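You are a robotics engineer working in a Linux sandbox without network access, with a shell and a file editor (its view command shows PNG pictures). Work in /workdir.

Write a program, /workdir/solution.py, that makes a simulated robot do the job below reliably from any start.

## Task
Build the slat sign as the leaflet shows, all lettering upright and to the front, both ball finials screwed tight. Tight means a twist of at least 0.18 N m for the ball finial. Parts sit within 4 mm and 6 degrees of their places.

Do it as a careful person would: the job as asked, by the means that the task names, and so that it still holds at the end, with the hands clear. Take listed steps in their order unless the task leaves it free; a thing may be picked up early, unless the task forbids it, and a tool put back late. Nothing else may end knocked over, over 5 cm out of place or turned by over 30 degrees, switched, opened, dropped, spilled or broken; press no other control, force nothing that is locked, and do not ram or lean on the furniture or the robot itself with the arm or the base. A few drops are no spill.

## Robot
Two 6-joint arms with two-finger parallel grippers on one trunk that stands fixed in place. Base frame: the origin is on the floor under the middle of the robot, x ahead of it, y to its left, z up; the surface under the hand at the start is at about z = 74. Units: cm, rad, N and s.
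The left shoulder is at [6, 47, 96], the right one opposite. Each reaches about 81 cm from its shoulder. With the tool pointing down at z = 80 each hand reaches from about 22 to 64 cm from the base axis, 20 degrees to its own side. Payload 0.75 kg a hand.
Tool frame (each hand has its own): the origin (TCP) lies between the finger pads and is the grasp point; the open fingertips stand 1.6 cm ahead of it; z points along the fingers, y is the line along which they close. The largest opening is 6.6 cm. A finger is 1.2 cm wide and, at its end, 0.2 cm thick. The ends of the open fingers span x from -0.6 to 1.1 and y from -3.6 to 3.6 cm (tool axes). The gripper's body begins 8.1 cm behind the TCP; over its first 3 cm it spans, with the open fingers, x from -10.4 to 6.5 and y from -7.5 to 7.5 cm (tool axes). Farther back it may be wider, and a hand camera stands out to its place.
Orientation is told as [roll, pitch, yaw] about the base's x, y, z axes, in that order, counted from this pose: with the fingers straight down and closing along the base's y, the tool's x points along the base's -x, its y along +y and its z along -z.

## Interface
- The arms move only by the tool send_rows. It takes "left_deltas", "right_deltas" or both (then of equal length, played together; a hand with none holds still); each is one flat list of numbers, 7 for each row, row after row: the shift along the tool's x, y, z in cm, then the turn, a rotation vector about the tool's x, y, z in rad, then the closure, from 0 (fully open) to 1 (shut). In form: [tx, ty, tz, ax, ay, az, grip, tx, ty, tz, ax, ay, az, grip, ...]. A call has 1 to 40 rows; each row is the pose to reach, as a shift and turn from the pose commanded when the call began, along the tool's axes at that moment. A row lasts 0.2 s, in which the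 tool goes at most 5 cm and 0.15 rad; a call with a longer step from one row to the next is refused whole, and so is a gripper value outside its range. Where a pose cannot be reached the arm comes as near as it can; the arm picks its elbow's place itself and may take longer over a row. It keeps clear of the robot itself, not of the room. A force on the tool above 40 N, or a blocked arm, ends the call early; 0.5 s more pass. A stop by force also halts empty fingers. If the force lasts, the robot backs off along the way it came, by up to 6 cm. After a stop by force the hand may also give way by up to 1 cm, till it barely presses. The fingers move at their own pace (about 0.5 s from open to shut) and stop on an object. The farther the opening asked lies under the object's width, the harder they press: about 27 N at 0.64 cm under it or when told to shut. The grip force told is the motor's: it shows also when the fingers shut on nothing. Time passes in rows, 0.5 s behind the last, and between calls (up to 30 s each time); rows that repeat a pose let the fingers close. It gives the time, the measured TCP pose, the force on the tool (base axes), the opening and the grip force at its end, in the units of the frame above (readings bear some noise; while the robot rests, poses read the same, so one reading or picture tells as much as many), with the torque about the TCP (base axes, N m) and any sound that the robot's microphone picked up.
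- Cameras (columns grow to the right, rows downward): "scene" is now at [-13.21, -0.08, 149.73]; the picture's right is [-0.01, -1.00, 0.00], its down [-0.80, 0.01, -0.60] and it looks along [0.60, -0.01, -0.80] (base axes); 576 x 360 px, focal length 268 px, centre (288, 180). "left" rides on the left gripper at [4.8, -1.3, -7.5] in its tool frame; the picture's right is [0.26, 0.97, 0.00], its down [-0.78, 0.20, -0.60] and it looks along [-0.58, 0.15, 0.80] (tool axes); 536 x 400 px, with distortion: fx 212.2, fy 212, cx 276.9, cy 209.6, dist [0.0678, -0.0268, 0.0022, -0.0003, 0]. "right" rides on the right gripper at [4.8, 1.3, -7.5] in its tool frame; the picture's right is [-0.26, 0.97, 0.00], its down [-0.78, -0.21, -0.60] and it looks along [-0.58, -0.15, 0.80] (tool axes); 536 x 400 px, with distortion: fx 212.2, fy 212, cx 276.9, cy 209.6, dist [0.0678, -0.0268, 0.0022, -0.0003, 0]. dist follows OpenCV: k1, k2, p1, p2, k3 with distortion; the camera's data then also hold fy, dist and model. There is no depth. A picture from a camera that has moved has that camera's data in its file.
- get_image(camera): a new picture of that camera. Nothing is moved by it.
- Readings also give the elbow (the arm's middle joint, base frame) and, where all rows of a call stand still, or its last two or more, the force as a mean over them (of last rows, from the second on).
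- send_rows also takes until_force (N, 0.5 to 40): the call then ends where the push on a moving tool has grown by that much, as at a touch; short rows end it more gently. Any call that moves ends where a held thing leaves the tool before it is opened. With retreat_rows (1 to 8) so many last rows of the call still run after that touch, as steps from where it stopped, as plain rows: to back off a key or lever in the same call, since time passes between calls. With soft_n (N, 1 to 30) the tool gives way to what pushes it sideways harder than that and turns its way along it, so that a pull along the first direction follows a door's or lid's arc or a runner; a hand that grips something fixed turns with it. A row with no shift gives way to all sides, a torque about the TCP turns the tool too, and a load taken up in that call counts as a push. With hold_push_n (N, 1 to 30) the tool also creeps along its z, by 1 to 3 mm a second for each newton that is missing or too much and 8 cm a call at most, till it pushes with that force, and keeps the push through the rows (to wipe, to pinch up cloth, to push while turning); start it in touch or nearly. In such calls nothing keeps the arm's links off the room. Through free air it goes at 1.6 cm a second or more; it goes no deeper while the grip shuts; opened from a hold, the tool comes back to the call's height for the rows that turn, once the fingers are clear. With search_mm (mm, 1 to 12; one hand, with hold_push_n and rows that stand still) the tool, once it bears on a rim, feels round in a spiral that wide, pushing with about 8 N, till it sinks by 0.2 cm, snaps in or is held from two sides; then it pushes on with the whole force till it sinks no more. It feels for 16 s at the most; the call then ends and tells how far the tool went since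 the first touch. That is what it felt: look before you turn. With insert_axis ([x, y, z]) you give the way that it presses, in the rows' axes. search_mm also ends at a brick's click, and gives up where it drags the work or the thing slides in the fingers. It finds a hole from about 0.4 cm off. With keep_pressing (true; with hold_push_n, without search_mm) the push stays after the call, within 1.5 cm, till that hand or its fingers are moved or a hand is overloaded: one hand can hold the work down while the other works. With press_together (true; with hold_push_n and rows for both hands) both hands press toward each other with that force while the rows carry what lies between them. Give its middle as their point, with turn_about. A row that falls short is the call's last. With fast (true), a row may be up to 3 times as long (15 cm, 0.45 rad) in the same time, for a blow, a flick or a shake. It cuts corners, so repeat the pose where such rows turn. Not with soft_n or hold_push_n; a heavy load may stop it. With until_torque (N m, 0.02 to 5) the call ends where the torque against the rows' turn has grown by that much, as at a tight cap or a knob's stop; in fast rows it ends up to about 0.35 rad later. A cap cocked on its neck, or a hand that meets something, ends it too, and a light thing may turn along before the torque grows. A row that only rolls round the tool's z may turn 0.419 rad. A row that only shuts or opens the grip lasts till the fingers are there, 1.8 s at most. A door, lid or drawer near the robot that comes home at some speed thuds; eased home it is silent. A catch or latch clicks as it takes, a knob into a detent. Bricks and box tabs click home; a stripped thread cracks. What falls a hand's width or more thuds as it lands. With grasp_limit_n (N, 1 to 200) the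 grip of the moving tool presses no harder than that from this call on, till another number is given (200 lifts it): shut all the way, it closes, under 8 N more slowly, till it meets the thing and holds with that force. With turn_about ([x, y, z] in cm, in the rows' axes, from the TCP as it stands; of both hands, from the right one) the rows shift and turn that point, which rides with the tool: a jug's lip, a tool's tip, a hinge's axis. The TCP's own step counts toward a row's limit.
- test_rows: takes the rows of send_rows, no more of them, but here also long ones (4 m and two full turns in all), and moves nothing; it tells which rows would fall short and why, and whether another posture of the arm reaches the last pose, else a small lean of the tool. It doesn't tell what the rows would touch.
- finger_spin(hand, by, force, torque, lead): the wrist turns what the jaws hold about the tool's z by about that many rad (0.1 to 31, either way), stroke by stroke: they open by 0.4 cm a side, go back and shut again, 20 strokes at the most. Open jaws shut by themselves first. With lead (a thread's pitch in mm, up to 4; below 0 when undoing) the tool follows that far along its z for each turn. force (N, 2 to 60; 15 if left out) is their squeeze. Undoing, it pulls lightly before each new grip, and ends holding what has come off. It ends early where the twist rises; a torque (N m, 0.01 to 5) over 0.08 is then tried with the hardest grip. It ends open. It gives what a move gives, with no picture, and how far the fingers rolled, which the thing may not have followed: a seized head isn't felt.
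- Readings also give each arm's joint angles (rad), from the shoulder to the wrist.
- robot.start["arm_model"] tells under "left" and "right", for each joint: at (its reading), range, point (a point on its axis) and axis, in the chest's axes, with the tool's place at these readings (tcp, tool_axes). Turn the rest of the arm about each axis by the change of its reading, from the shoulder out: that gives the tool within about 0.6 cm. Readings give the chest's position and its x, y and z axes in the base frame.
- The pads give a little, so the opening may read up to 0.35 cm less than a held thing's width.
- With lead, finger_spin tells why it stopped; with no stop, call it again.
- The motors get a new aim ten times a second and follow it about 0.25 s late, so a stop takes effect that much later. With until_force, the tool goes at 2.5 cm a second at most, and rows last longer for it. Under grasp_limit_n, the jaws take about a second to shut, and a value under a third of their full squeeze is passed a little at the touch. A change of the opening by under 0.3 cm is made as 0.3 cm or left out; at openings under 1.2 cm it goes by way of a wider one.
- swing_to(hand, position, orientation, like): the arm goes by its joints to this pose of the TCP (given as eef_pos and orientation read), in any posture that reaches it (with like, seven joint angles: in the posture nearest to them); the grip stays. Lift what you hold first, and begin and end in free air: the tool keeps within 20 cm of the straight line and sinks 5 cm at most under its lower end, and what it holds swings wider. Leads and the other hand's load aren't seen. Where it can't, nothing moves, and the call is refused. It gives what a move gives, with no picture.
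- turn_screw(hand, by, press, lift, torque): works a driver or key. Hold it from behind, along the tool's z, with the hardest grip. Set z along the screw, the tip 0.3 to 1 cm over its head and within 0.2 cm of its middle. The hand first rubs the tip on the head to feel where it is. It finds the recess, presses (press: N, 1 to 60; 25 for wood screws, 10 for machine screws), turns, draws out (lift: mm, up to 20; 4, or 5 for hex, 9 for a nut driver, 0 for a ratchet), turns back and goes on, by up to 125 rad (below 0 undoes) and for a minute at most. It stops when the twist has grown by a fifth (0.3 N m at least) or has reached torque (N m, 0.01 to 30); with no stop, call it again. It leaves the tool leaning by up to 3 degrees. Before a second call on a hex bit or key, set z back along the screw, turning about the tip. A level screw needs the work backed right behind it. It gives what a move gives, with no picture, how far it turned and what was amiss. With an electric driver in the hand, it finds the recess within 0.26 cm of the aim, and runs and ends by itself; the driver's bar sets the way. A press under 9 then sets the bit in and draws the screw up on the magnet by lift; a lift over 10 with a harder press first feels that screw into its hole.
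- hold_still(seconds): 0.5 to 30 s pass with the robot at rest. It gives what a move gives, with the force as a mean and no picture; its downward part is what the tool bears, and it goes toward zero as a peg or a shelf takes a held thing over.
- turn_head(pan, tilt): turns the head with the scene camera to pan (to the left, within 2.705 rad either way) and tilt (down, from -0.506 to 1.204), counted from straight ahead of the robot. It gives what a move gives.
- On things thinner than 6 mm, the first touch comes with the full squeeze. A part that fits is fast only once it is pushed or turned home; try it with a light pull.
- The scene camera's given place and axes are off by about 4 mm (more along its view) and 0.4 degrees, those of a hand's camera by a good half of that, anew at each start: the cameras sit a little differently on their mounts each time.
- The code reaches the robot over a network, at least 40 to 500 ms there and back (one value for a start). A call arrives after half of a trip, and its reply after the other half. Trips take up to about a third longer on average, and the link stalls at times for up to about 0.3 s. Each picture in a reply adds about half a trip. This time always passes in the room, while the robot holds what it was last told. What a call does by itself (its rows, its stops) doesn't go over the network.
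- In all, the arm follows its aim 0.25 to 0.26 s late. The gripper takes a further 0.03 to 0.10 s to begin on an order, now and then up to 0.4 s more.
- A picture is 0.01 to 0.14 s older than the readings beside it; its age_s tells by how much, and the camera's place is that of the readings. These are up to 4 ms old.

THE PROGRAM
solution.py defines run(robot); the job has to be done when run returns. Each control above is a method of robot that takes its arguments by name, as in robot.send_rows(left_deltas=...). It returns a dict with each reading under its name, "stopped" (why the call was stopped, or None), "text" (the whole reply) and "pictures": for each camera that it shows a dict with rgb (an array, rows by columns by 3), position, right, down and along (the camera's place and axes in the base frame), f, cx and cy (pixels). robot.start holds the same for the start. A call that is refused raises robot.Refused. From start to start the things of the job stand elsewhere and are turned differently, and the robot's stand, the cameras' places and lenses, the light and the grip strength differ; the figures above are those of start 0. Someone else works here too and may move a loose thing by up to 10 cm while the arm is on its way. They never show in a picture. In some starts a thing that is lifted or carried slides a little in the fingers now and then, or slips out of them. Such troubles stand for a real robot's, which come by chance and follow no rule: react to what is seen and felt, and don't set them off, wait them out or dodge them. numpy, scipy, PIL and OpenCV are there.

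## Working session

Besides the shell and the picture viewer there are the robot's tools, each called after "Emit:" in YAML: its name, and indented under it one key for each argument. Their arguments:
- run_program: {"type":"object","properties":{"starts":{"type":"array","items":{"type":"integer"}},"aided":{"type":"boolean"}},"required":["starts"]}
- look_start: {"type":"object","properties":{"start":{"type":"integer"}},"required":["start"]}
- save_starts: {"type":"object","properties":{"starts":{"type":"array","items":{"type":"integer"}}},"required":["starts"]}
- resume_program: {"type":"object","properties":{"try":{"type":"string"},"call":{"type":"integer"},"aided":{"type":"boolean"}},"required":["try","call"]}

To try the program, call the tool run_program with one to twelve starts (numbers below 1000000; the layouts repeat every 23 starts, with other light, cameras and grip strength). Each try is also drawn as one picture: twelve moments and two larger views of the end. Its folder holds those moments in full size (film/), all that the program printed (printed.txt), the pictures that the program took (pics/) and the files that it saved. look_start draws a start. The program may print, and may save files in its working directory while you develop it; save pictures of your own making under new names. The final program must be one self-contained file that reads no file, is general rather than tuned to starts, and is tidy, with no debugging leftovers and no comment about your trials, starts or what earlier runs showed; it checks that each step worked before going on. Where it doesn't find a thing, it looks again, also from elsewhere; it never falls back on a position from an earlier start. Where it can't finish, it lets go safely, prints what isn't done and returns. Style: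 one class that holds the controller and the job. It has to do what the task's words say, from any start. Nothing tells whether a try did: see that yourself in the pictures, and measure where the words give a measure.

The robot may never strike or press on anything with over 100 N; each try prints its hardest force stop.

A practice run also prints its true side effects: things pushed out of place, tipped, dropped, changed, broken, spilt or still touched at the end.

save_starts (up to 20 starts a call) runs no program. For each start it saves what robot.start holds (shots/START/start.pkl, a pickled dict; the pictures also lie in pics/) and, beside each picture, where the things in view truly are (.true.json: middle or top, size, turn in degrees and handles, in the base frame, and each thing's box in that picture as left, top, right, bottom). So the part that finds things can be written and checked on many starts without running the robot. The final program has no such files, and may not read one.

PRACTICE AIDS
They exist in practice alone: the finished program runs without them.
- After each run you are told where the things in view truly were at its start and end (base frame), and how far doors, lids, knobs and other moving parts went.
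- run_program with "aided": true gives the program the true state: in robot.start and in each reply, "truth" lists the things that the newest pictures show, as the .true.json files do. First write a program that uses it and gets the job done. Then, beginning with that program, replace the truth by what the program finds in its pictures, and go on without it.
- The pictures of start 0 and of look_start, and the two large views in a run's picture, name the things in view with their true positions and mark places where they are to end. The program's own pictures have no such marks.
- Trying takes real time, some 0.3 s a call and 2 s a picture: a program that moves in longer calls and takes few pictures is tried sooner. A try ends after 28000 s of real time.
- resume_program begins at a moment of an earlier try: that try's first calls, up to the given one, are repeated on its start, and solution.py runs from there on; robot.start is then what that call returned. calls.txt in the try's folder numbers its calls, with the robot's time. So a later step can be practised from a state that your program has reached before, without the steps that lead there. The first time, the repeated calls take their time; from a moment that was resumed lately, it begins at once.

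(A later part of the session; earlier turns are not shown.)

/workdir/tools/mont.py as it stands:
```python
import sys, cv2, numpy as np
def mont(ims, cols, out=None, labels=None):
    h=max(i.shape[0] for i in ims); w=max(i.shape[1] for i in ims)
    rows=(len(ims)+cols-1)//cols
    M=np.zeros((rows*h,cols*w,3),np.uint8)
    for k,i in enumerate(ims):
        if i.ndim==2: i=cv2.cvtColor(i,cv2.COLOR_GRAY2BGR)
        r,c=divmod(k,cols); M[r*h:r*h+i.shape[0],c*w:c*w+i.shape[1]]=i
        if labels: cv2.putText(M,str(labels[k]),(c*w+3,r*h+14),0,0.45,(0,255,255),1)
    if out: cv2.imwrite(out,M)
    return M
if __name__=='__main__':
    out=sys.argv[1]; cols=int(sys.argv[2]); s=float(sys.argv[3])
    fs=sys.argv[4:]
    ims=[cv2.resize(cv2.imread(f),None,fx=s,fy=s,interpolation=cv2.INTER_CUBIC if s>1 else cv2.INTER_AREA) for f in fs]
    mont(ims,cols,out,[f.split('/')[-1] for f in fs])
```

```bash
cd /workdir && cat src/20_shapes.py | sed -n 1,203p; grep -n "def probes_of" -A25 src/*.py; grep -n "def likely_places" -A32 src/*.py
```

```text
# ---------------------------------------------------------------------------------------------
# Shapes: convex solids that hide and block, balls that fill them, and points on their edges.

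def box(low, high):
    return np.array(list(itertools.product(*zip(low, high))), float)


def slab(x, y, low, high):
    """The corners of a box with these half widths."""
    return box((-x, -y, low), (x, y, high))


def edge(a, b, face, other=None, dark=(0, 0, 0), smooth=False, margin=0.12):
    """Points on an edge between two faces.

    `dark` points to its darker side, if that is known. A smooth edge shows only as an outline.
    """
    a, b = np.array(a, float), np.array(b, float)
    span = max(length(b - a) - 2 * margin, length(b - a) / 3)
    count = max(1, round(span / 0.25))
    rows = np.zeros((count, 6, 3))
    rows[:, 0] = (a + b) / 2 + np.outer((np.arange(count) + 0.5) / count - 0.5, unit(b - a) * span)
    rows[:, 1:] = (unit(b - a), unit(face), unit(face if other is None else other), dark,
                   (span / count, smooth, 0))
    return rows


def lifted(outline, level, axis=2):
    return np.roll(np.c_[outline, np.full(len(outline), level)], axis + 1, 1)


def prism_edges(outline, low, high, axis=2, ends=(-1, 1)):
    """The edges of a counter-clockwise outline that is drawn out along an axis."""
    levels = {-1: lifted(outline, low, axis), 1: lifted(outline, high, axis)}
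    along = np.eye(3)[axis]
    sides = np.roll(levels[1], -1, 0) - levels[1]
    normals = np.cross(sides, along)
    out = []
    for i, normal in enumerate(normals):
        if np.cross(normals[i - 1], normal)[axis] > 0:
            out.append(edge(levels[-1][i], levels[1][i], normals[i - 1], normal))
        for end in ends:
            out.append(edge(levels[end][i], levels[end][i] + sides[i], normal, end * along))
    return out


def slab_edges(x, y, low, high, ends=(-1, 1)):
    return prism_edges([(-x, -y), (x, -y), (x, y), (-x, y)], low, high, ends=ends)


def ring(radius, sides, start=0.5):
    angles = (np.arange(sides) + start) * 2 * np.pi / sides
    return np.c_[np.cos(angles), np.sin(angles)] * radius


def hole_edges(x, level, width, sides=4, face=Z):
    rim = lifted(ring(width / 2 / np.cos(np.pi / sides), sides), 0)
    middle = np.array([x, 0, level])
    return [edge(middle + a, middle + b, face, dark=-unit(a + b), margin=0.12 * (sides == 4))
            for a, b in zip(rim, np.roll(rim, -1, 0))]


def lathe(profile, sides=8):
    return np.concatenate([lifted(ring(radius, sides), level) for radius, level in profile])


def lathe_edges(profile, sides=24):
    """The outlines of a round thing, given by (radius, height) from the bottom up."""
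    rims = lathe(profile, sides).reshape(-1, sides, 3)
    sideways = np.roll(rims, -1, 1) - rims
    faces = [np.tile(-Z, (sides, 1)), *np.cross(sideways[:-1], np.diff(rims, axis=0)),
             np.tile(Z, (sides, 1))]
    out = []
    for k, i in np.ndindex(len(rims), sides):
        point, below, above = rims[k, i], faces[k], faces[k + 1]
        out.append(edge(point, point + sideways[k, i], below[i], above[i], smooth=True, margin=0))
        if k + 1 < len(rims):
            out.append(edge(point, rims[k + 1, i], above[i - 1], above[i], smooth=True, margin=0))
    return out


def balls_in(points):
    """Balls (middle and radius) that fill the box round these points."""
    low, size = points.min(0), np.ptp(points, axis=0)
    counts = np.ceil(size / max(size.min(), 0.9) - 0.25).astype(int).clip(1)
    cells = np.array(list(np.ndindex(*counts))) + 0.5
    return np.c_[low + cells * size / counts, np.full(len(cells), 0.58 * (size / counts).max())]


def planes_of(points):
    planes = ConvexHull(points).equations
    return planes[np.unique(planes.round(4), axis=0, return_index=True)[1]]


def shape(solids, edges=(), balls=None, bevel=0.0):
    points, edges = np.concatenate(solids), np.concatenate([np.zeros((0, 6, 3)), *edges])
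    edges[:, 5, 2] = bevel * (1 - (edges[:, 2] * edges[:, 3]).sum(1)).clip(max=1)
    middle = (points.min(0) + points.max(0)) / 2
    planes = [planes_of(s) for s in solids]
    return SimpleNamespace(
        planes=np.concatenate(planes), counts=[len(p) for p in planes], points=points,
        middle=middle, radius=length(points - middle).max(), edges=edges,
        balls=np.concatenate([balls_in(s) for s in solids]) if balls is None else np.array(balls))


def foot_shape():
    label = [edge((-6.8, -4.33, z), (6.8, -4.33, z), -Y, dark=(z - 2) * Z) for z in (0.57, 3.05)]
    holes = [e for x in (-POST_X, POST_X) for e in hole_edges(x, FOOT_HEIGHT, 1.6)]
    size = 11.5, 4.28, 0, FOOT_HEIGHT
    return shape([slab(*size)], slab_edges(*size) + holes + label, bevel=0.05)


def post_shape():
    """Its origin lies where the tenon begins; the groove faces along x."""
    outline = [(-1.2, -1.2), (1.2, -1.2), (1.2, -0.45), (0.4, -0.45), (0.4, 0.45), (1.2, 0.45),
               (1.2, 1.2), (-1.2, 1.2)]
    tenon, stud = (0.77, 0.77, -TENON, 0), [(0.25, POST_HEIGHT), (0.25, POST_HEIGHT + STUD)]
    solids = [slab(1.2, 1.2, 0, POST_HEIGHT), slab(*tenon), lathe(stud, 4)]
    return shape(solids, prism_edges(outline, 0, POST_HEIGHT) + slab_edges(*tenon, ends=(-1,))
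                 + lathe_edges(stud, 12))


def block_shape(x, y, height):
    return shape([slab(x, y, 0, height)], slab_edges(x, y, 0, height))


def strip_shape(height, bevel):
    """The edges at its ends count threefold, as they alone show where it is lengthwise."""
    edges = slab_edges(8.4, 0.4, 0, height)
    edges += 2 * [e for e in edges if len(e) < 20]
    return shape([slab(8.4, 0.4, 0, height)], edges, bevel=bevel)


def rail_shape():
    holes = [e for x in (-STAR_PITCH, 0, STAR_PITCH) for e in hole_edges(x, RAIL_HEIGHT, 0.88)]
    holes += [e for x in (-POST_X, POST_X) for e in hole_edges(x, RAIL_HEIGHT, 0.8, 10)]
    size = 10.6, 1.2, 0, RAIL_HEIGHT
    return shape([slab(*size)], slab_edges(*size) + holes, bevel=0.02)


def finial_shape():
    neck, ball = [(0.88, 0), (0.88, 1.05)], [(0.88, 1.05), (1.41, 1.61), (1.39, 2.58), (0.7, 3.2)]
    edges = lathe_edges(neck) + lathe_edges(ball) + hole_edges(0, 0, 0.55, 10, -Z)
    return shape([lathe(neck), lathe(ball)], edges, balls=[(0, 0, 0.85, 0.85), (0, 0, 2, 1.4)])


def star_shape():
    """Its origin lies at the top of the hole that its peg stands in."""
    outline = ring(np.tile([[2.2], [1.1]], (5, 1)), 10, start=0) + (1.9, 0)
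    rays = [outline[[i - 1, i, i + 1, (i + 5) % 10]] for i in range(0, 10, 2)]
    peg = 0.4, 0.4, -1.1, 0.9
    solids = [np.r_[lifted(ray, -0.4, 1), lifted(ray, 0.4, 1)] for ray in rays] + [slab(*peg)]
    return shape(solids, prism_edges(outline, -0.4, 0.4, axis=1) + slab_edges(*peg, ends=(-1,)),
                 balls=balls_in(slab(2, 0.4, -1.1, 4.1)), bevel=0.04)


def rack_shape(rails, height):
    bars = [box((x - 0.45, -9.6, 0), (x + 0.45, 9.6, height)) for x in (-rails, rails)]
    return shape(bars + [slab(rails + 0.45, 9.8, 0, 0.45)])


def leaflet_shape():
    lean = turn(X, -30 * DEG)
    rim = apply(lean, lifted([(0, -21.5), (30.7, -21.5), (30.7, 21.5), (0, 21.5)], 0, axis=1))
    edges = [edge(a, b, -lean[:3, 1], dark=unit((a + b) / 2 - rim.mean(0)))
             for a, b in zip(rim, np.roll(rim, -1, 0))]
    return shape([np.r_[rim, rim * (1, 1, 0) + 0.5 * Y]], edges)


def surroundings_shape(left):
    """The space kept clear over the other kits and their leaflets; one kit begins this far left."""
    return shape([box((38, left, 70), (100, 120, 80)), box((74, 33, 70), (100, 120, 106)),
                  box((20, -120, 70), (100, -57, 81)), box((55, -120, 70), (100, -62, 106))],
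                 balls=[])


def finger_shape(side):
    """One finger in the tool's axes, with its pad's tip at y = 0."""
    flip = np.array([1, side, 1])
    tip = np.array([(-0.23, 0.03, 1.6), (0.73, 0.03, 1.6), (0.73, 0.19, 1.6), (-0.23, 0.19, 1.6),
                    (-2.27, 0.58, -4), (1.43, 1.85, -2), (2.0, 0.4, -2), (-1.5, 1.85, -2),
                    (-2.3, 2.3, -4.6)]) * flip
    root = np.array([(x, y, z) for y in (0.3, 2.4) for x, z in
                     [(1.7, -2), (2.9, -3.2), (3, -4.6), (2.3, -7.6), (-2.7, -7.6), (-2.5, -4.6)]])
    pad, outer = flip * (0, -1, -0.1), flip * (0, 1, 0.46)
    edges = [edge(tip[0], tip[4], pad, (-1, 0, 0.36), X, smooth=True),
             edge(tip[2], tip[5], (1, 0, 0.2), outer, side * -Y, smooth=True),
             edge(tip[0], tip[1], pad, Z, -Z, smooth=True)]
    balls = np.array([(0, 0.15, 1.4, 0.2), (0.55, 0.15, 1.4, 0.2), (-0.15, 0.3, 0.9, 0.33),
                      (0.55, 0.3, 0.9, 0.33), (-0.3, 0.52, 0.2, 0.45), (0.6, 0.52, 0.2, 0.45),
                      (-0.5, 0.8, -0.7, 0.6), (0.65, 0.8, -0.7, 0.6), (-0.8, 1.15, -2, 0.85),
                      (1, 1.15, -2, 0.85), (-1.3, 1.4, -4, 1.15), (1.8, 1.4, -4, 1.2),
                      (-1.4, 1.4, -6.3, 1.3), (1.3, 1.4, -6.3, 1.3)]) * (1, side, 1, 1)
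    return shape([tip, root * flip], edges, balls)


def hand_shape(side):
    """The gripper's body with its cameras."""
    return shape([box((-3, -7.5, -10.2), (1.7, 7.5, -7.6)), box((-3.8, -3, -21), (2.2, 3, -10)),
                  box((-10.4, -2.5, -14.2), (-4, 0, -9.8)), box((-10.4, 0, -14.2), (-4, 2.5, -9.8)),
                  box((3.6, -1.6 - 1.3 * side, -10), (6.6, 1.6 - 1.3 * side, -7.1))])


src/30_vision.py:171:def probes_of(part, stance):
src/30_vision.py-172-    """The coloured spots by which a part shows in a stance; if fallen, they follow its shape."""
src/30_vision.py-173-    if stance[2, 2] > 0.99:
src/30_vision.py-174-        return [(apply(stance, point), colour, weight) for point, colour, weight in part.probes]
src/30_vision.py-175-    steps = 0.6 * np.arange(-24, 25)
src/30_vision.py-176-    points = np.stack(grid(steps, steps, apply(stance, part.shape.middle)[2]), 1)
src/30_vision.py-177-    depths = gaps(points, [SimpleNamespace(shape=part.shape, world=stance)])
src/30_vision.py-178-    return [(point, part.probes[0][1], weight / chosen.sum())
src/30_vision.py-179-            for chosen, weight in ((depths < -0.1, 1), (np.abs(depths - 1.3) < 0.3, -0.8))
src/30_vision.py-180-            for point in points[chosen]]
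src/30_vision.py-181-
src/30_vision.py-182-
src/30_vision.py-183-def likely_places(view, probes, middle, reach, yaws, blockers):
src/30_vision.py-184-    """The (match, x, y, yaw) at which the coloured spots of a thing on the table match a view best.
src/30_vision.py-185-
src/30_vision.py-186-    A spot may be allowed several colours; each of them then counts up to its even share. What lies
src/30_vision.py-187-    behind the blockers does not count, unless they are so low that the thing could rest on them.
src/30_vision.py-188-    """
src/30_vision.py-189-    cell = 0.4
src/30_vision.py-190-    pad = int(max(length(point[:2]) for point, _, _ in probes) / cell) + 2
src/30_vision.py-191-    xs, ys = (m + cell * np.arange(-n - pad, n + pad + 1)
src/30_vision.py-192-              for m, n in zip(middle, (np.array(reach) / cell).astype(int)))
src/30_vision.py-193-    rows, columns = len(xs) - 2 * pad, len(ys) - 2 * pad
src/30_vision.py-194-    levels, eye = {}, view.camera.world[:3, 3]
src/30_vision.py-195-    for height in {point[2] for point, _, _ in probes}:
src/30_vision.py-196-        points = np.stack(grid(xs, ys, TABLE + height), 1)
src/30_vision.py:183:def likely_places(view, probes, middle, reach, yaws, blockers):
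src/30_vision.py-184-    """The (match, x, y, yaw) at which the coloured spots of a thing on the table match a view best.
src/30_vision.py-185-
src/30_vision.py-186-    A spot may be allowed several colours; each of them then counts up to its even share. What lies
src/30_vision.py-187-    behind the blockers does not count, unless they are so low that the thing could rest on them.
src/30_vision.py-188-    """
src/30_vision.py-189-    cell = 0.4
src/30_vision.py-190-    pad = int(max(length(point[:2]) for point, _, _ in probes) / cell) + 2
src/30_vision.py-191-    xs, ys = (m + cell * np.arange(-n - pad, n + pad + 1)
src/30_vision.py-192-              for m, n in zip(middle, (np.array(reach) / cell).astype(int)))
src/30_vision.py-193-    rows, columns = len(xs) - 2 * pad, len(ys) - 2 * pad
src/30_vision.py-194-    levels, eye = {}, view.camera.world[:3, 3]
src/30_vision.py-195-    for height in {point[2] for point, _, _ in probes}:
src/30_vision.py-196-        points = np.stack(grid(xs, ys, TABLE + height), 1)
src/30_vision.py-197-        pixels, shown = project(view, points)
src/30_vision.py-198-        points += (eye - points) * max(5 - height, 0) / (eye[2] - TABLE - height)
src/30_vision.py-199-        shown[shown] = ~hidden(eye, points[shown], blockers)
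src/30_vision.py-200-        tints = sample(view.tints, pixels.reshape(len(xs), len(ys), 2))
src/30_vision.py-201-        levels[height] = np.where(shown.reshape(len(xs), -1, 1), tints, 9)
src/30_vision.py-202-    total, most = np.zeros((len(yaws), rows, columns), np.float32), 0
src/30_vision.py-203-    for colour in sorted({colour for _, colours, _ in probes for colour in colours}):
src/30_vision.py-204-        own = [probe for probe in probes if colour in probe[1]]
src/30_vision.py-205-        heights = {point[2] for point, _, _ in own}
src/30_vision.py-206-        maps = {height: np.float32(likeness(levels[height], colour)) for height in heights}
src/30_vision.py-207-        share = sum(max(weight, 0) / len(colours) for _, colours, weight in own)
src/30_vision.py-208-        for sums, axes in zip(total, rot(np.outer(yaws, Z))):
src/30_vision.py-209-            score = np.zeros_like(sums)
src/30_vision.py-210-            for point, _, weight in own:
src/30_vision.py-211-                i, j = np.rint(axes @ point / cell)[:2].astype(int) + pad
src/30_vision.py-212-                score += weight * maps[point[2]][i:i + rows, j:j + columns]
src/30_vision.py-213-            sums += np.minimum(score, share)
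src/30_vision.py-214-        most += share
src/30_vision.py-215-    best, out = total.max(0) / most, []
```

```bash
cd /workdir && sed -n 1,135p src/40_frames.py; cat src/25_holds.py
```

```text
# ---------------------------------------------------------------------------------------------

class SignBuilder:
    """The controller and the job."""

    def __init__(self, robot):
        self.robot = robot
        self.nodes, self.cov = [], np.zeros((0, 0))
        self.random = np.random.default_rng(0)
        self.head = self.add("head")
        self.scene = self.add("scene", sigma=[0.4, 0.4, 0.6] + [0.007] * 3, parent=self.head,
                              table=[])
        self.arms = self.left, self.right = self.add_arm("left", 1), self.add_arm("right", -1)
        self.left.other, self.right.other = self.right, self.left
        self.add_room()
        self.add_kit()
        self.add_holds()
        self.built, self.part, self.stops = [], self.foot, 0
        self.read(robot.start)

    # ----------------------------------------------------------------------------- the frames

    def add(self, name, rest=np.eye(4), sigma=0, parent=None, form=None, **extra):
        """A new frame. It lies within about `sigma` of `rest`, as seen from its parent."""
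        node = SimpleNamespace(**{
            "name": name, "shape": form, "known": True, "probes": [], "colour": None, "arm": None,
            "stances": np.eye(4)[None], "holds": [], "home": None, **extra})
        node.slot = np.arange(6) + len(self.cov)
        self.cov = np.pad(self.cov, (0, 6))
        self.nodes.append(node)
        self.put(node, rest, sigma, parent)
        return node

    def add_arm(self, name, side):
        arm = SimpleNamespace(
            name=name, side=side, q=np.zeros(6), offsets=np.zeros(6), aim=None, closure=0.0,
            width=OPEN, hold=None, held=None, lens=None, drag=np.c_[np.zeros(6), STICKING],
            drag_cov=np.tile(np.diag([3e-3, 2e-3]) ** 2, (6, 1, 1)))
        shoulder = self.robot.start["arm_model"][name]["point"][1] + 96 * Z
        arm.base = self.add("base", pose(shoulder), [0.45] * 3 + [0.002] * 3)
        arm.joints = self.add("joints", sigma=np.array([1.5, 1.5, 2, 4, 3, 3]) * DEG,
                              parent=arm.base, arm=arm)
        arm.hand = self.add("hand", sigma=WOBBLE, parent=arm.joints, form=hand_shape(side))
        arm.mount = self.add("mount", sigma=[0.28] * 3 + [0.005] * 3, parent=arm.hand)
        arm.camera = self.add(name, parent=arm.mount, table=[])
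        arm.grasp = self.add("grasp", parent=arm.hand)
        arm.fingers = [self.add("finger", parent=arm.hand, form=finger_shape(s)) for s in (1, -1)]
        arm.links = [self.add("upper arm", form=shape([box((-3, -4, -4), (7, 4, 33))])),
                     self.add("forearm", form=shape([slab(3, 3.2, -3, 33)]))]
        arm.body = [arm.hand, *arm.fingers, *arm.links]
        return arm

    def add_room(self):
        top = box((10, -150, 60), (150, 150, TABLE))
        self.table = self.add("table", form=shape([top], balls=[]))
        drums = [box((-12, y - 8, 80), (14, y + 8, 100)) for y in (-47, 47)]
        self.add("platform", form=shape([box((-40, -60, 60), (18.3, 60, 83.6)), *drums], balls=[]))
        self.surroundings = self.add("other kits", form=surroundings_shape(34))

    def add_kit(self):
        def loose(name, form, probes=(), colour=None):
            return self.add(name, turn(Z, -np.pi / 2), form=form, probes=list(probes),
                            colour=colour, known=False)

        def stocked(name, form, probes, holder, places, colour=None):
            return [self.add(name, place, [0.06, 0.04, 0.03, 0.015, 0.004, 0.005], holder, form,
                             probes=probes, colour=colour) for place in places]

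        span = np.linspace(-1, 1, 9)
        self.foot = loose("foot", foot_shape(), (
            spots("brown", 1, 10.5 * span, [-3, 0, 3], 3.6)
            + spots("dark", 0.4, [-POST_X, POST_X], 0, 3.6)
            + spots("brown", -0.5, 9 * span, [-6, 6], 3.6)
            + spots("brown", -0.3, [-13, 13], [-2, 2], 3.6)))
        self.label_seen = False
        self.rail = loose("cross rail", rail_shape(), (
            spots("wood", 1, [-10, -7.4, -6.3, -3, -1.8, 1.8, 3, 6.3, 7.4, 10], [-0.6, 0.6], 1.4)
            + spots("dark", 0.6, [-POST_X, -STAR_PITCH, 0, STAR_PITCH, POST_X], 0, 1.4)
            + spots("dark", -0.6, [-6.8, -2.4, 2.4, 6.8], 0, 1.4)
            + spots("wood", -0.8, 9 * span, [-3.2, 3.2], 1.4)
            + spots("wood", -0.2, [-12.2, 12.2], 0, 1.4)))
        self.post_rack = loose("post rack", block_shape(7, 3, 3.2))
        self.posts = stocked(
            "post", post_shape(), spots("post", 1, [-0.7, 0.7], 0, [0, 2, 9, 16, 18.3])
            + spots("post", -0.5, [-2.8, 2.8], 0, [2, 16]) + spots("post", -0.5, 0, 0, [-4, 21.5]),
            self.post_rack, [upright(-4, 0, 3.2, 0), upright(4, 0, 3.2, np.pi)])
        self.slat_rack = loose("slat rack", rack_shape(6.4, 1.3))
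        self.slats = stocked(
            "slat", strip_shape(SLAT_HEIGHT, 0.04), spots(None, 1, 7.8 * span, 0, 2.9)
            + spots(None, -0.4, [-9.6, 9.6], 0, 2.9),
            self.slat_rack, shift(0, 4.0 * np.arange(-2, 3), 0.5), SLATS)
        self.spacer_rack = loose("spacer rack", rack_shape(5, 1.6))
        self.spacers = stocked(
            "spacer", strip_shape(SPACER_HEIGHT, 0.05), spots("dark", 1, 7.8 * span, 0, 0.6)
            + spots("dark", -0.8, 7.8 * span[::2], [-1.9, 1.9], 0.6)
            + spots("dark", -0.2, [-9.4, 9.4], 0, 0.6),
            self.spacer_rack, shift(0, 3.9 * np.arange(-2, 3), 1.2), ("black",))
        self.finials = [loose("finial", finial_shape(), (
            spots("white", 1, [-0.6, 0, 0.6], [-0.6, 0, 0.6], 2.4)
            + spots("white", -0.8, [-2.5, 2.5], [-1, 1], 2.4)
            + spots("white", -0.8, [-1, 1], [-2.5, 2.5], 2.4)
            + spots("red", -1, [-2, 2], [-2, 2], 2.4)), ("white",)) for _ in range(2)]
        self.star_rack = loose("star rack", block_shape(8.5, 2, 1.8))
        self.stars = stocked(
            "star", star_shape(), spots(None, 1, [-0.6, 0, 0.6], -0.4, [1.5, 2.3])
            + spots(None, -0.3, [-3.3, 3.3], -0.4, 1.5),
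            self.star_rack, shift(7.0 * np.arange(-1, 2), 0, 1.8), STARS)
        self.leaflet = loose("leaflet", leaflet_shape(), (
            spots("white", 1, 21 * span, 0.6, 1) + spots("white", -1, 20 * span, -1.2, 0)
            + spots("white", -0.5, [-23, 23], 0.6, 1)))
        self.racks = [self.post_rack, self.slat_rack, self.spacer_rack, self.star_rack]
        self.parts = [self.foot, self.rail, *self.posts, *self.slats, *self.spacers,
                      *self.finials, *self.stars]

    def add_holds(self):
        """Gives each part the ways in which it can rest and be taken, also when it has fallen."""
        def either(*sizes):
            return np.unique(np.outer([-1, 1], sizes))

        def flat(level, roll):
            return shift(z=level) @ turn(X, roll * DEG) @ shift(z=-0.4)

        leans, offsets = either(0, 5, 10, 15, 20, 27, 30), either(0, 1.5, 3, 3.8, 4.5)
        tilts, rolls = either(*range(0, 16, 3)), turn(X, np.array([0, -90, 90, -45, 45]) * DEG)
        rail = [holds_of(2.4, 4.6, 3, either(0, 1.75, 3.5), 0.45, 2, leans, either(0, 8)),
                holds_of(2.4, 3.4, 3, offsets, 0.75, 2, leans, either(8, 13, 18), risk=20)]
        spacer = [holds_of(0.8, 2.6, 2.5, offsets, 0.15, 2, leans, tilts[1::2])]
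        slat = [holds_of(0.8, 2.6, 4.5, offsets, 1.7, 2, leans, tilts)]
        slat += [holds_of(2.9, 3.6, 4, xs, 0.25, 2, either(0, 15, 30, 40, 50), risk=risk,
                          base=flat(1.45, roll), lengthwise=True)
                 for roll in (-90, 90) for xs, risk in ((0, 0), (offsets, 40))]
        finial = [holds_of(2.8, 4.8, 4, 0, 2.15, 16, range(0, 61, 10), pads=(0.1, 0, 0.2),
                           lengthwise=True, roll=0.12),
                  holds_of(2.8, 4.2, 4, 0, 2.05, 12, range(-180, 180, 10), pads=(0.15, 0, 0.9),
                           lengthwise=True, risk=20, roll=0.12)]
# ---------------------------------------------------------------------------------------------
# Ways to hold a part, and to haul the foot.

def holds_of(width, opening, lift, xs, zs, sides, leans, tilts=0, pads=TIP, base=np.eye(4),
             lengthwise=False, risk=0, roll=0):
    """Ways to take a part, each as three tool poses in its frame that lead up to the grasp.

    A point between the pads ends at (x, z) over a base, and the hand leans about the line along
    which they close. It comes from above, or lengthwise. It may also be tilted across that line
    for the take; the part then turns with the pads. A round part may roll between them.
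    """
    x, z, yaw, lean, tilt = grid(xs, zs, np.arange(sides) * 2 * np.pi / sides,
                                 np.multiply(leans, DEG), np.multiply(tilts, DEG))
    places, backs = base @ turn(Z, yaw) @ shift(x, 0, z), shift(z=[4.5, 2, 0])
    hands = (leaning(0, lean) @ inv(pose(pads)))[:, None]
    ways = hands @ inv(backs) if lengthwise else backs @ hands
    return SimpleNamespace(
        width=width + 0 * x, opening=opening + 0 * x, lift=lift + 0 * x, yaw=yaw, lean=lean,
        pads=pose(pads + 0 * x[:, None]), roll=np.outer(roll + 0 * x, np.eye(6)[3]),
        held=places[:, None] @ ways, taken=(places @ turn(X, tilt))[:, None] @ ways,
        cost=risk + 0.5 * np.abs(x - np.mean(xs)) + 4 * np.abs(lean) + 30 * np.abs(tilt))


def post_holds():
    """A post is held from beside, by two faces or by two corners."""
    holds = holds_of(2.4, 5.4, 6, 0.7, [6, 8, 10, 12], 8, range(40, 91, 5), lengthwise=True)
    corners = np.abs(np.sin(2 * holds.yaw))
    holds.width *= 1 + 0.41 * corners
    holds.cost += corners * (30 - 19 * holds.lean)
    return holds


def some(holds, which):
    return SimpleNamespace(**{name: values[which] for name, values in vars(holds).items()})


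def stances(form, turns):
    """The poses in which a shape, turned in these ways, rests on the middle of a floor."""
    points = apply(turns, form.points)
    low, high = points.min(1), points.max(1)
    return pose(-(low + high * (1, 1, 0)) * (0.5, 0.5, 1)) @ turns


def hauled(place, hole, step):
    """Where the foot (x, y, yaw) gets to when a hole is drawn by a short step, given as x + iy.

    The far end trails. Pushing it ahead is less sure, which the second result puts a price on.
    """
    along = hole * np.exp(1j * place[..., 2])
    swing = np.angle(POST_X + 11.5 + step / along)
    middle = place[..., 0] + 1j * place[..., 1] + step + POST_X * along * (1 - np.exp(1j * swing))
    return (np.stack([middle.real, middle.imag, place[..., 2] + swing], -1),
            np.minimum((step / along).real, 0) ** 2 / 4)


def unrest(places):
    """What it costs to leave the foot at these places."""
    off = np.concatenate([places[..., :2] - SITE[:2], wrap(places[..., 2:] - SITE[2])], -1)
    return length(off / (1.5, 0.7, 3.5 * DEG)) ** 2


def charted(table, places):
    """Reads a table over the foot's places."""
    cells = (places - CHART_CORNER) / CHART_CELL
    cells[..., 2] %= table.shape[2] - 1
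    return map_coordinates(table, np.moveaxis(cells, -1, 0), order=1, cval=500)
```

```bash
cd /workdir && sed -n 135,207p src/40_frames.py; sed -n 66,165p src/70_job.py
```

```text
                           lengthwise=True, risk=20, roll=0.12)]
        star = [holds_of(0.8, 3, 2.5, 0, 1.3, 2, leans, either(*range(0, 19, 3))),
                holds_of(2.55, 3.6, 3, 0, [0.3, 0.45], 2, either(10, 20, 30, 40),
                         base=flat(0.8, 90) @ turn(Z, np.pi / 2), lengthwise=True, risk=40)]
        lying = turn(Y, np.pi / 2) @ turn(Z, np.arange(4) * np.pi / 2)
        for parts, turns, holds in (
                ([self.rail], rolls[:1], rail), (self.spacers, rolls[:1], spacer),
                (self.slats, rolls, slat), (self.stars, rolls[:2], star),
                (self.finials, turn(X, np.array([0, 90, 180, 73, 132]) * DEG), finial),
                (self.posts, lying, [post_holds()])):
            for part in parts:
                part.stances, part.holds = stances(part.shape, turns), holds

    def put(self, node, rest, sigma, parent=None):
        """Gives a frame a new place, and forgets all else about it."""
        node.rest, node.parent = rest, parent
        node.world = (parent.world if parent else np.eye(4)) @ rest
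        self.loosen(node, sigma, 0)

    def loosen(self, node, sigma, keep=1.0):
        """Adds doubt about a frame's place, and keeps only a share of the former error."""
        self.cov[node.slot] *= keep
        self.cov[:, node.slot] *= keep
        self.cov[node.slot, node.slot] += np.square(sigma)

    def unsettle(self, node, sigma):
        """Adds doubt that is given along and about the base's axes."""
        spread = np.kron(np.eye(2), node.world[:3, :3].T) * sigma
        self.cov[np.ix_(node.slot, node.slot)] += spread @ spread.T

    def hang(self, node, parent, world=None):
        """Hangs a frame on another one, where it is."""
        world = node.world if world is None else world
        change = np.eye(len(self.cov))
        change[node.slot] = np.linalg.solve(screws(world), self.motion(node) - self.motion(parent))
        self.cov = change @ self.cov @ change.T
        node.parent, node.rest = parent, inv(parent.world) @ world if parent else world
        self.refresh()

    def motion(self, node):
        """How a frame moves, in the base frame, with each of the errors."""
        out = np.zeros((6, len(self.cov)))
        for link in lineage(node):
            out[:, link.slot] = link.screws if link.arm else screws(link.world)
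        return out

    def refresh(self, errors=None, commit=False):
        """Works out where all frames lie, with these errors made good."""
        errors = np.zeros(len(self.cov)) if errors is None else errors
        for node, step in zip(self.nodes, untwist(errors.reshape(-1, 6))):
            if node.arm:
                arm, offsets = node.arm, node.arm.offsets + errors[node.slot]
                frames = arm.base.world @ chain(arm.side, arm.q + offsets)
                node.world, node.screws = frames[6], joint_screws(arm.side, frames).T
                arm.links[0].rest, arm.links[1].rest = frames[1:3]
                arm.offsets = offsets if commit else arm.offsets
            else:
                local = node.rest @ step
                node.world = node.parent.world @ local if node.parent else local
                node.rest = local if commit else node.rest

    def things(self, but=()):
        """All solid frames whose place is known."""
        return [node for node in self.nodes if node.shape and not among(node, but)
                and all(link.known for link in lineage(node))]

    def obstacles(self, *but):
        """All that stands on the table."""
        return self.things(but=[self.table, *self.left.body, *self.right.body, *but])

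    def children(self, node):
        return [other for other in self.nodes if other.parent is node]

        return itertools.islice((q for q in best if self.travel(arm, q)), 4)

    def entry(self, joint, tilted=False):
        """The pose at which a part begins to go in; a strip goes in tilted, with one end first."""
        entry = pose(joint.dither) @ joint.seat() @ shift(z=joint.depth) @ joint.way
        return entry @ joint.flip @ joint.tilt @ joint.flip if tilted else entry

    def lies_well(self, arm):
        """Tells whether a held part has not turned much between the pads."""
        return self.has_hold(arm) and abs(twist(arm.grasp.rest)[4]) < 0.4

    def seats_of(self, joint, spare=2.0):
        """The poses in which a part may be let go, their costs, and the way down to each."""
        drops = joint.ways[:, 2, 3]
        return joint.seat() @ joint.ways, 3 * drops, joint.depth + joint.over + spare - drops

    def choose_way(self, arm, joint):
        """Settles which way round a held part goes in, and from how high it is let go."""
        seats = self.lies_well(arm) and self.seats_in_reach(arm, *self.seats_of(joint, 1.2))
        if not seats:
            self.empty_hands()
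        require(seats, "a part lay askew in the hand")
        way = joint.ways[seats[0]]
        joint.way, joint.drop = pose(axes=way[:3, :3]), way[2, 3]

    def carry(self, arm, part, joint):
        """Carries a part to over its entry, with a look at how it lies in the hand."""
        self.park(arm.other)
        self.choose_way(arm, joint)
        joint.flip = flips = turn(Z, [0, np.pi])
        tools = self.entry(joint, True) @ inv(part.world) @ arm.hand.world
        best = self.posture(arm, shift(z=joint.over) @ tools)[:, 2].argmax()
        joint.flip = flips[best]
        goals = self.posture(arm, shift(z=joint.over + np.array([3.5, 2.2, 1.2])) @ tools[best])
        require(any(self.travel(arm, goal) for goal in goals),
                f"there is no way to place the {part.name}")
        self.loosen(arm.grasp, SLIP)
        self.unsettle(self.foot, 0.5 * NUDGE)
        self.watch(arm, part, joint)

    def line_up(self, arm, part, joint):
        """Brings a part over its entry while the other hand watches; returns its miss, if seen."""
        def over():
            return shift(z=joint.over) @ self.entry(joint, True)

        if not any(self.watch(arm.other, part, joint) for _ in self.rounds(arm.other, part, joint)):
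            return None
        for _ in range(4):
            require(self.lies_well(arm), f"the {part.name} turned in the hand")
            self.settle(arm, part, over(), joint.points, 0.7 * joint.play, 0.015)
            self.watch(arm, part, joint)
            if not self.watch(arm.other, part, joint):
                return None
            miss = length(self.misses(part, joint, over())[:, :2]).max()
            if miss < joint.play:
                break
        return miss

    def thread(self, arm, part, joint):
        """Moves a part along the path into its place; returns how much too high it stays.

        The path sways to spread the posts, and the more so if they lean toward each other.
        """
        tops = [apply(post.world, POST_HEIGHT * Z) for post in self.posts]
        narrow = np.clip(POST_X - length(tops[1] - tops[0]) / 2, 0, 0.3)
        start = apply(self.entry(joint, True), joint.points).mean(0)
        axes = (self.entry(joint) @ joint.flip)[:3, :3]
        for point in joint.path:
            goal = start + axes @ (point + narrow * (point[0] > 0) * X)
            for _ in range(1 if point is joint.path[-1] else 3):
                middle = apply(part.world, joint.points).mean(0)
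                short = self.slide(arm, goal - middle, middle, 0.25, free=False)
                print('   path', short, self.reply[arm.name + '_ft_force']) #D
                if length(short * (1, 1, 0.4)) < 0.14:
                    break
        return -short[2]

    def has_caught(self, arm, finial):
        """Tries a finial with a short pull. If the rail comes along, it is pushed back."""
        self.slide(arm, 0.6 * Z, free=False)
        view, cov = self.picture(arm.other), self.cov.copy()
        self.loosen(self.rail, [0, 0, 0.3, 0, 0.03, 0])
        fit, self.cov = self.best_fit(view, [self.rail]), cov
        end = apply(inv(self.rail.world), finial.world[:3, 3]) * X
        print('pull', fit and (fit.shares, apply(untwist(fit.errors[self.rail.slot]), end)), self.reply[arm.name + '_ft_force']) #D
        if not fit or apply(untwist(fit.errors[self.rail.slot]), end)[2] < 0.22:
            return False
        self.slide(arm, -0.7 * Z, free=False)
        return True

    def enter(self, arm, part, joint):
        """Starts a part into its place. Tight fits are first seen from two sides.

        After two misses, the aim wanders round the place in a spiral.
        """
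        self.grip(arm.other, OPEN)
        unseen, part.home = 0, (joint.parent, inv(joint.parent.world) @ joint.seat() @ joint.way)
        for attempt in range(12):
            spread = np.clip(0.05 * (joint.tries - 1), 0, 0.15)
            joint.dither = spread * rot(2.4 * joint.tries * Z)[0]
```

```bash
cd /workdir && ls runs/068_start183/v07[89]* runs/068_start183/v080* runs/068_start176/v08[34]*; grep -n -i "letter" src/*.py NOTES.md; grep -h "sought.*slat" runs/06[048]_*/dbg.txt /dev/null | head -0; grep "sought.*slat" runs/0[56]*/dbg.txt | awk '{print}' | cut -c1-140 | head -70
```

```text
runs/068_start176/v0831.jpg
runs/068_start176/v0844.jpg
runs/068_start176/v0848.jpg
runs/068_start183/v0782.jpg
runs/068_start183/v0788.jpg
runs/068_start183/v0802.jpg
runs/068_start183/v0806.jpg
runs/068_start183/v0809.jpg
runs/052_start100/dbg.txt:# 493 sought green slat [27.99  1.51 75.28  1.22 -1.21 -1.18] None
runs/052_start100/dbg.txt:# 503 sought green slat [28.08  1.32 75.74  1.2  -1.18 -1.21] None
runs/052_start100/dbg.txt:# 513 sought green slat [28.39  0.66 77.81  1.18 -1.16 -1.22] None
runs/052_start100/dbg.txt:# 523 sought green slat [28.4   0.66 77.85  1.18 -1.16 -1.22] None
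runs/052_start100/dbg.txt:# 533 sought green slat [28.4   0.66 77.85  1.18 -1.16 -1.22] None
runs/056_start121/dbg.txt:# 1003 sought red slat [27.66 32.04 74.    0.   -0.   -1.06] None
runs/058_start132/dbg.txt:# 803 sought red slat [39.62  4.43 74.    0.    0.   -1.27] None
runs/058_start137/dbg.txt:# 484 sought blue slat [39.75 18.84 75.09 -0.    0.01 -1.48] None
runs/059_start141/dbg.txt:# 454 sought blue slat [33.34 26.94 74.54 -0.01  0.01 -1.5 ] slat rack
runs/059_start146/dbg.txt:# 561 sought white slat [55.85 12.01 74.47  0.01 -0.01 -1.6 ] slat rack
runs/059_start146/dbg.txt:# 579 sought white slat [55.83 12.02 74.47  0.01 -0.01 -1.6 ] slat rack
runs/059_start146/dbg.txt:# 596 sought white slat [55.81 12.03 74.47  0.   -0.01 -1.6 ] slat rack
runs/059_start146/dbg.txt:# 613 sought white slat [55.84 12.02 74.47  0.   -0.   -1.6 ] slat rack
runs/059_start146/dbg.txt:# 630 sought white slat [55.82 12.03 74.47  0.   -0.   -1.6 ] slat rack
runs/059_start162/dbg.txt:# 393 sought green slat [47.84 16.85 74.55  0.02 -0.02 -1.4 ] slat rack
runs/060_start150/dbg.txt:# 428 sought green slat [29.53  1.68 74.75 -0.   -0.   -1.67] None
runs/060_start150/dbg.txt:# 438 sought green slat [29.51  1.69 74.84 -0.02  0.   -1.67] None
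runs/060_start150/dbg.txt:# 448 sought green slat [27.88  5.65 74.63 -0.06 -0.06 -1.58] None
runs/060_start150/dbg.txt:# 471 sought green slat [36.31  2.44 74.28 -0.6   0.64 -1.54] None
runs/060_start150/dbg.txt:# 498 sought green slat [36.31  2.45 74.28 -0.6   0.64 -1.54] None
runs/060_start158/dbg.txt:# 634 sought white slat [27.84 37.96 74.    0.   -0.   -2.07] None
runs/064_start172/dbg.txt:# 495 sought blue slat [38.41  9.4  74.51 -0.01  0.   -1.37] slat rack
runs/068_start175/dbg.txt:# 698 sought yellow slat [45.03 27.34 74.48  0.   -0.   -1.52] slat rack
runs/068_start176/dbg.txt:# 844 sought red slat [47.09 10.99 73.46  0.14  0.13 -1.4 ] None
runs/068_start176/dbg.txt:# 867 sought red slat [47.38 10.99 73.09  0.12  0.09 -1.47] None
runs/068_start176/dbg.txt:# 890 sought red slat [48.22 11.04 73.12  0.12  0.09 -1.5 ] None
runs/068_start176/dbg.txt:# 914 sought red slat [48.41 11.12 73.13  0.12  0.1  -1.58] None
runs/068_start176/dbg.txt:# 939 sought red slat [48.94 11.22 73.16  0.13  0.1  -1.65] None
runs/068_start176/dbg.txt:# 962 sought red slat [50.28 11.15 73.19  0.13  0.1  -1.65] None
runs/068_start176/dbg.txt:# 987 sought red slat [50.95 11.01 73.19  0.13  0.1  -1.66] None
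runs/068_start176/dbg.txt:# 1014 sought red slat [54.61 10.51 74.31  0.75 -0.75 -1.45] None
runs/068_start180/dbg.txt:# 1068 sought red slat [52.8   8.79 74.4   1.28 -1.1  -1.1 ] None
runs/068_start182/dbg.txt:# 690 sought yellow slat [47.03 26.75 74.49  0.   -0.01 -1.54] slat rack
runs/068_start183/dbg.txt:# 802 sought red slat [50.66 18.03 73.65  0.22  0.12 -1.58] None
runs/068_start183/dbg.txt:# 823 sought red slat [51.24 17.91 72.81  0.17  0.02 -1.55] None
runs/068_start183/dbg.txt:# 846 sought red slat [51.89 17.9  72.92  0.17  0.01 -1.47] None
runs/068_start183/dbg.txt:# 871 sought red slat [52.78 17.98 72.97  0.17  0.01 -1.44] None
runs/068_start183/dbg.txt:# 894 sought red slat [55.73 19.24 74.03  0.12 -0.04 -1.27] None
runs/068_start183/dbg.txt:# 919 sought red slat [56.35 18.72 72.61  0.16 -0.13 -1.3 ] None
runs/068_start183/dbg.txt:# 937 sought red slat [56.37 18.57 72.47  0.16 -0.13 -1.3 ] None
runs/068_start183/dbg.txt:# 958 sought red slat [57.68 17.49 74.    0.   -0.   -1.26] None
```

```bash
cd /workdir && ls runs/068_start180/v106* runs/068_start180/v107* runs/068_start180/film | head -30; python tools/mont.py tmp/m.png 2 0.75 runs/068_start183/v0802.jpg runs/068_start176/v0844.jpg runs/068_start180/v1068.jpg runs/068_start183/v0806.jpg; cat runs/068_start180/printed.txt | tail -5; cat tools/lib.py
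```

```text
runs/068_start180/v1064.jpg
runs/068_start180/v1068.jpg
runs/068_start180/v1072.jpg
runs/068_start180/v1075.jpg

runs/068_start180/film:
00_0s.png
01_94s.png
02_176s.png
03_370s.png
04_713s.png
05_1094s.png
06_1355s.png
07_1855s.png
08_2541s.png
09_3287s.png
10_3653s.png
11_4133s.png
built 18
import sys,pickle,json,glob,time,os; sys.path.insert(0,'/workdir/tools')
from mont import mont
exec(compile(''.join(open(f).read() for f in sorted(glob.glob('/workdir/src/*.py'))),'solution','exec'))
np.set_printoptions(precision=2,suppress=True,linewidth=200)
def survey(s):
    return pickle.load(open(glob.glob(f'/workdir/runs/00[89]_start{s}')[0]+'/log.pkl','rb'))
def truthpose(t): return upright(t['centre'][0],t['centre'][1],t['foot_top_z'][0],t['yaw']*DEG)
class Replay:
    Refused=KeyError
    def n(s): return 0
    def __init__(s,start): s.start=start; s.pic=None
    def get_image(s,camera): return {'pictures':{camera:s.pic}}
def overlay(b,v,nodes,s=2,crop=None,flip=False,col=(255,255,0)):
    im=cv2.resize(v.rgb[:,:,::-1].astype(np.uint8),None,fx=s,fy=s,interpolation=cv2.INTER_CUBIC)
    nodes=[n for n in nodes if len(n.shape.edges) and all(l.known for l in lineage(n))]
    m=marks_of(v,nodes,b.blockers())
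    if len(m.owner):
        for p in trace(v,m)[0]: cv2.circle(im,tuple((((p+.5)*s-.5)*16).astype(int)),6,col,-1,cv2.LINE_AA,4)
    if crop is not None:
        x0,y0,x1,y1=[int(c*s) for c in crop]; im=im[max(y0,0):y1,max(x0,0):x1]
    return im[::-1,::-1].copy() if flip else im
def wire(b,v,nodes,im,s=1,col=(0,255,0)):
    for n in nodes:
        P=n.shape.points
        for k in range(0,len(P)-7,8):
            B=apply(n.world,P[k:k+8])
            for i,j in [(0,1),(0,2),(0,4),(1,3),(1,5),(2,3),(2,6),(3,7),(4,5),(4,6),(5,7),(6,7)]:
                px,ok=project(v,np.linspace(B[i],B[j],30))
                for a,c,o in zip(px,px[1:],ok&np.roll(ok,-1)):
                    if o: cv2.line(im,tuple((((a+.5)*s-.5)*16).astype(int)),tuple((((c+.5)*s-.5)*16).astype(int)),col,1,cv2.LINE_AA,4)
    return im
def from_survey(s):
    L=survey(s); st=dict(L[0]['last']); s0=pickle.load(open('/workdir/shots/0/start.pkl','rb'))
    R=Replay(s0); b=SignBuilder(R); b.read(L[0]['last']); R.pic=L[0]['pic']
    return b,b.picture(),L[0]['reply']['truth']

def topview(b,title='',sc=3.0,extra=()):
    im=np.full((int(72*sc),int(104*sc),3),255,np.uint8)
    P=lambda p:np.c_[(50-p[:,1])*sc,(84-p[:,0])*sc].astype(np.int32)
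    for sd in(1,-1): cv2.circle(im,tuple(P(np.array([[6,47*sd]]))[0]),int(55*sc),(220,220,220))
    cv2.line(im,*map(tuple,P(np.array([[18.5,60],[18.5,-60]]))),(0,0,0))
    for n in b.things(but=[b.table,b.nodes[index(b.table,b.nodes)+1],b.surroundings,*b.left.body,*b.right.body]):
        col={'foot':(0,60,140),'cross rail':(0,160,220),'finial':(255,0,255)}.get(n.name,(120,120,120))
        cv2.polylines(im,[cv2.convexHull(P(apply(n.world,n.shape.points)))],True,col,1,cv2.LINE_AA)
    cv2.line(im,*map(tuple,P(apply(b.foot.world,[[-7,-4.3,0],[7,-4.3,0]]))),(0,0,255),2)
    for T in extra: cv2.polylines(im,[cv2.convexHull(P(apply(T,b.foot.shape.points)))],True,(0,180,0),1,cv2.LINE_AA); cv2.line(im,*map(tuple,P(apply(T,[[-7,-4.3,0],[7,-4.3,0]]))),(0,100,0),1)
    cv2.putText(im,str(title),(2,12),0,.45,(0,0,0)); return im
def layout(k):
    K=pickle.load(open('/workdir/tmp/layouts.pkl','rb'))[k]
    b=SignBuilder(Replay(pickle.load(open('/workdir/shots/0/start.pkl','rb'))))
    for name,T in K.items():
        n=b.finials[int(name[1])] if name in('f0','f1') else getattr(b,name,None)
        if n is not None and T is not None and np.ndim(T)==2 and T[2,3]>1: b.lay(n,T,.5)
    for a in b.arms: a.q=b.posture(a,pose((24,52*a.side,107),DOWN))
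    b.surroundings.shape=surroundings_shape(b.slat_rack.world[1,3]+11); b.refresh(); return b,K["s"]
def tile(ims,c):
    ims=ims+[np.full_like(ims[0],255)]*(-len(ims)%c); return np.vstack([np.hstack(ims[i:i+c]) for i in range(0,len(ims),c)])
def xyt(T): return np.r_[T[:3,3],yaw_of(T)/DEG]
def load(run,tag):
    n,d=pickle.load(open(glob.glob(f'/workdir/runs/{run}*')[0]+f'/cp_{tag}.pkl','rb'))
    b=SignBuilder(Replay(pickle.load(open('/workdir/shots/0/start.pkl','rb')))); views=[a.view for a in b.arms]; b.__dict__.update(d)
    for a,v in zip(b.arms,views): v.camera=a.camera; a.view=v
    return b
import zlib
_B=[None]
def snaps(run): return {s['call']:s for s in pickle.load(open(f'/workdir/snaps/{run}.pkl','rb')) if s['pic']}
def restore(s):
    if _B[0] is None: _B[0]=SignBuilder(Replay(pickle.load(open('/workdir/shots/0/start.pkl','rb'))))
    b=_B[0]; N=b.nodes; g=lambda i:None if i is None else N[i]
    for n,(name,rest,p,known,col) in zip(N,s['state']): n.name,n.rest,n.parent,n.known,n.colour=name,rest.copy(),g(p),known,col
    k=6*len(s['state']); b.cov=np.frombuffer(zlib.decompress(s['cov'])).reshape(k,k).copy()
    for a,(q,o,w,h,lens) in zip(b.arms,s['arms']): a.q,a.offsets,a.width,a.held,a.lens=q.copy(),o.copy(),w,g(h),lens
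    for k,v in s['lists'].items(): setattr(b,k,[N[i] for i in v])
    b.refresh(); p,=s['pic'].values()
    return b,view_of({**p,'rgb':cv2.imdecode(p['rgb'],1)},N[s['cam']]),[N[i] for i in s['nodes']]
_load=load
def load(run,tag):
    b=_load(run,tag); fix(b); return b
def fix(b):
    f=SignBuilder(Replay(pickle.load(open('/workdir/shots/0/start.pkl','rb'))))
    for old,new in zip(b.nodes,f.nodes):
        if old.name!='other kits': old.shape=new.shape
        for k,v in new.__dict__.items():
            if k in('holds','probes','stances') or not hasattr(old,k): setattr(old,k,v)
    b.racks=[b.post_rack,b.slat_rack,b.spacer_rack,b.star_rack]
    for a in b.arms: a.hold=getattr(a,'hold',None)
def logof(run): return pickle.load(open(f'/workdir/runs/{run}/log.pkl','rb'))
def dec(r):
    r=dict(r)
    if r.get('pictures'): r['pictures']={c:{**p,'rgb':cv2.imdecode(p['rgb'],1) if p['rgb'].ndim<3 else p['rgb']} for c,p in r['pictures'].items()}
    return r

def save(*a): pass
```

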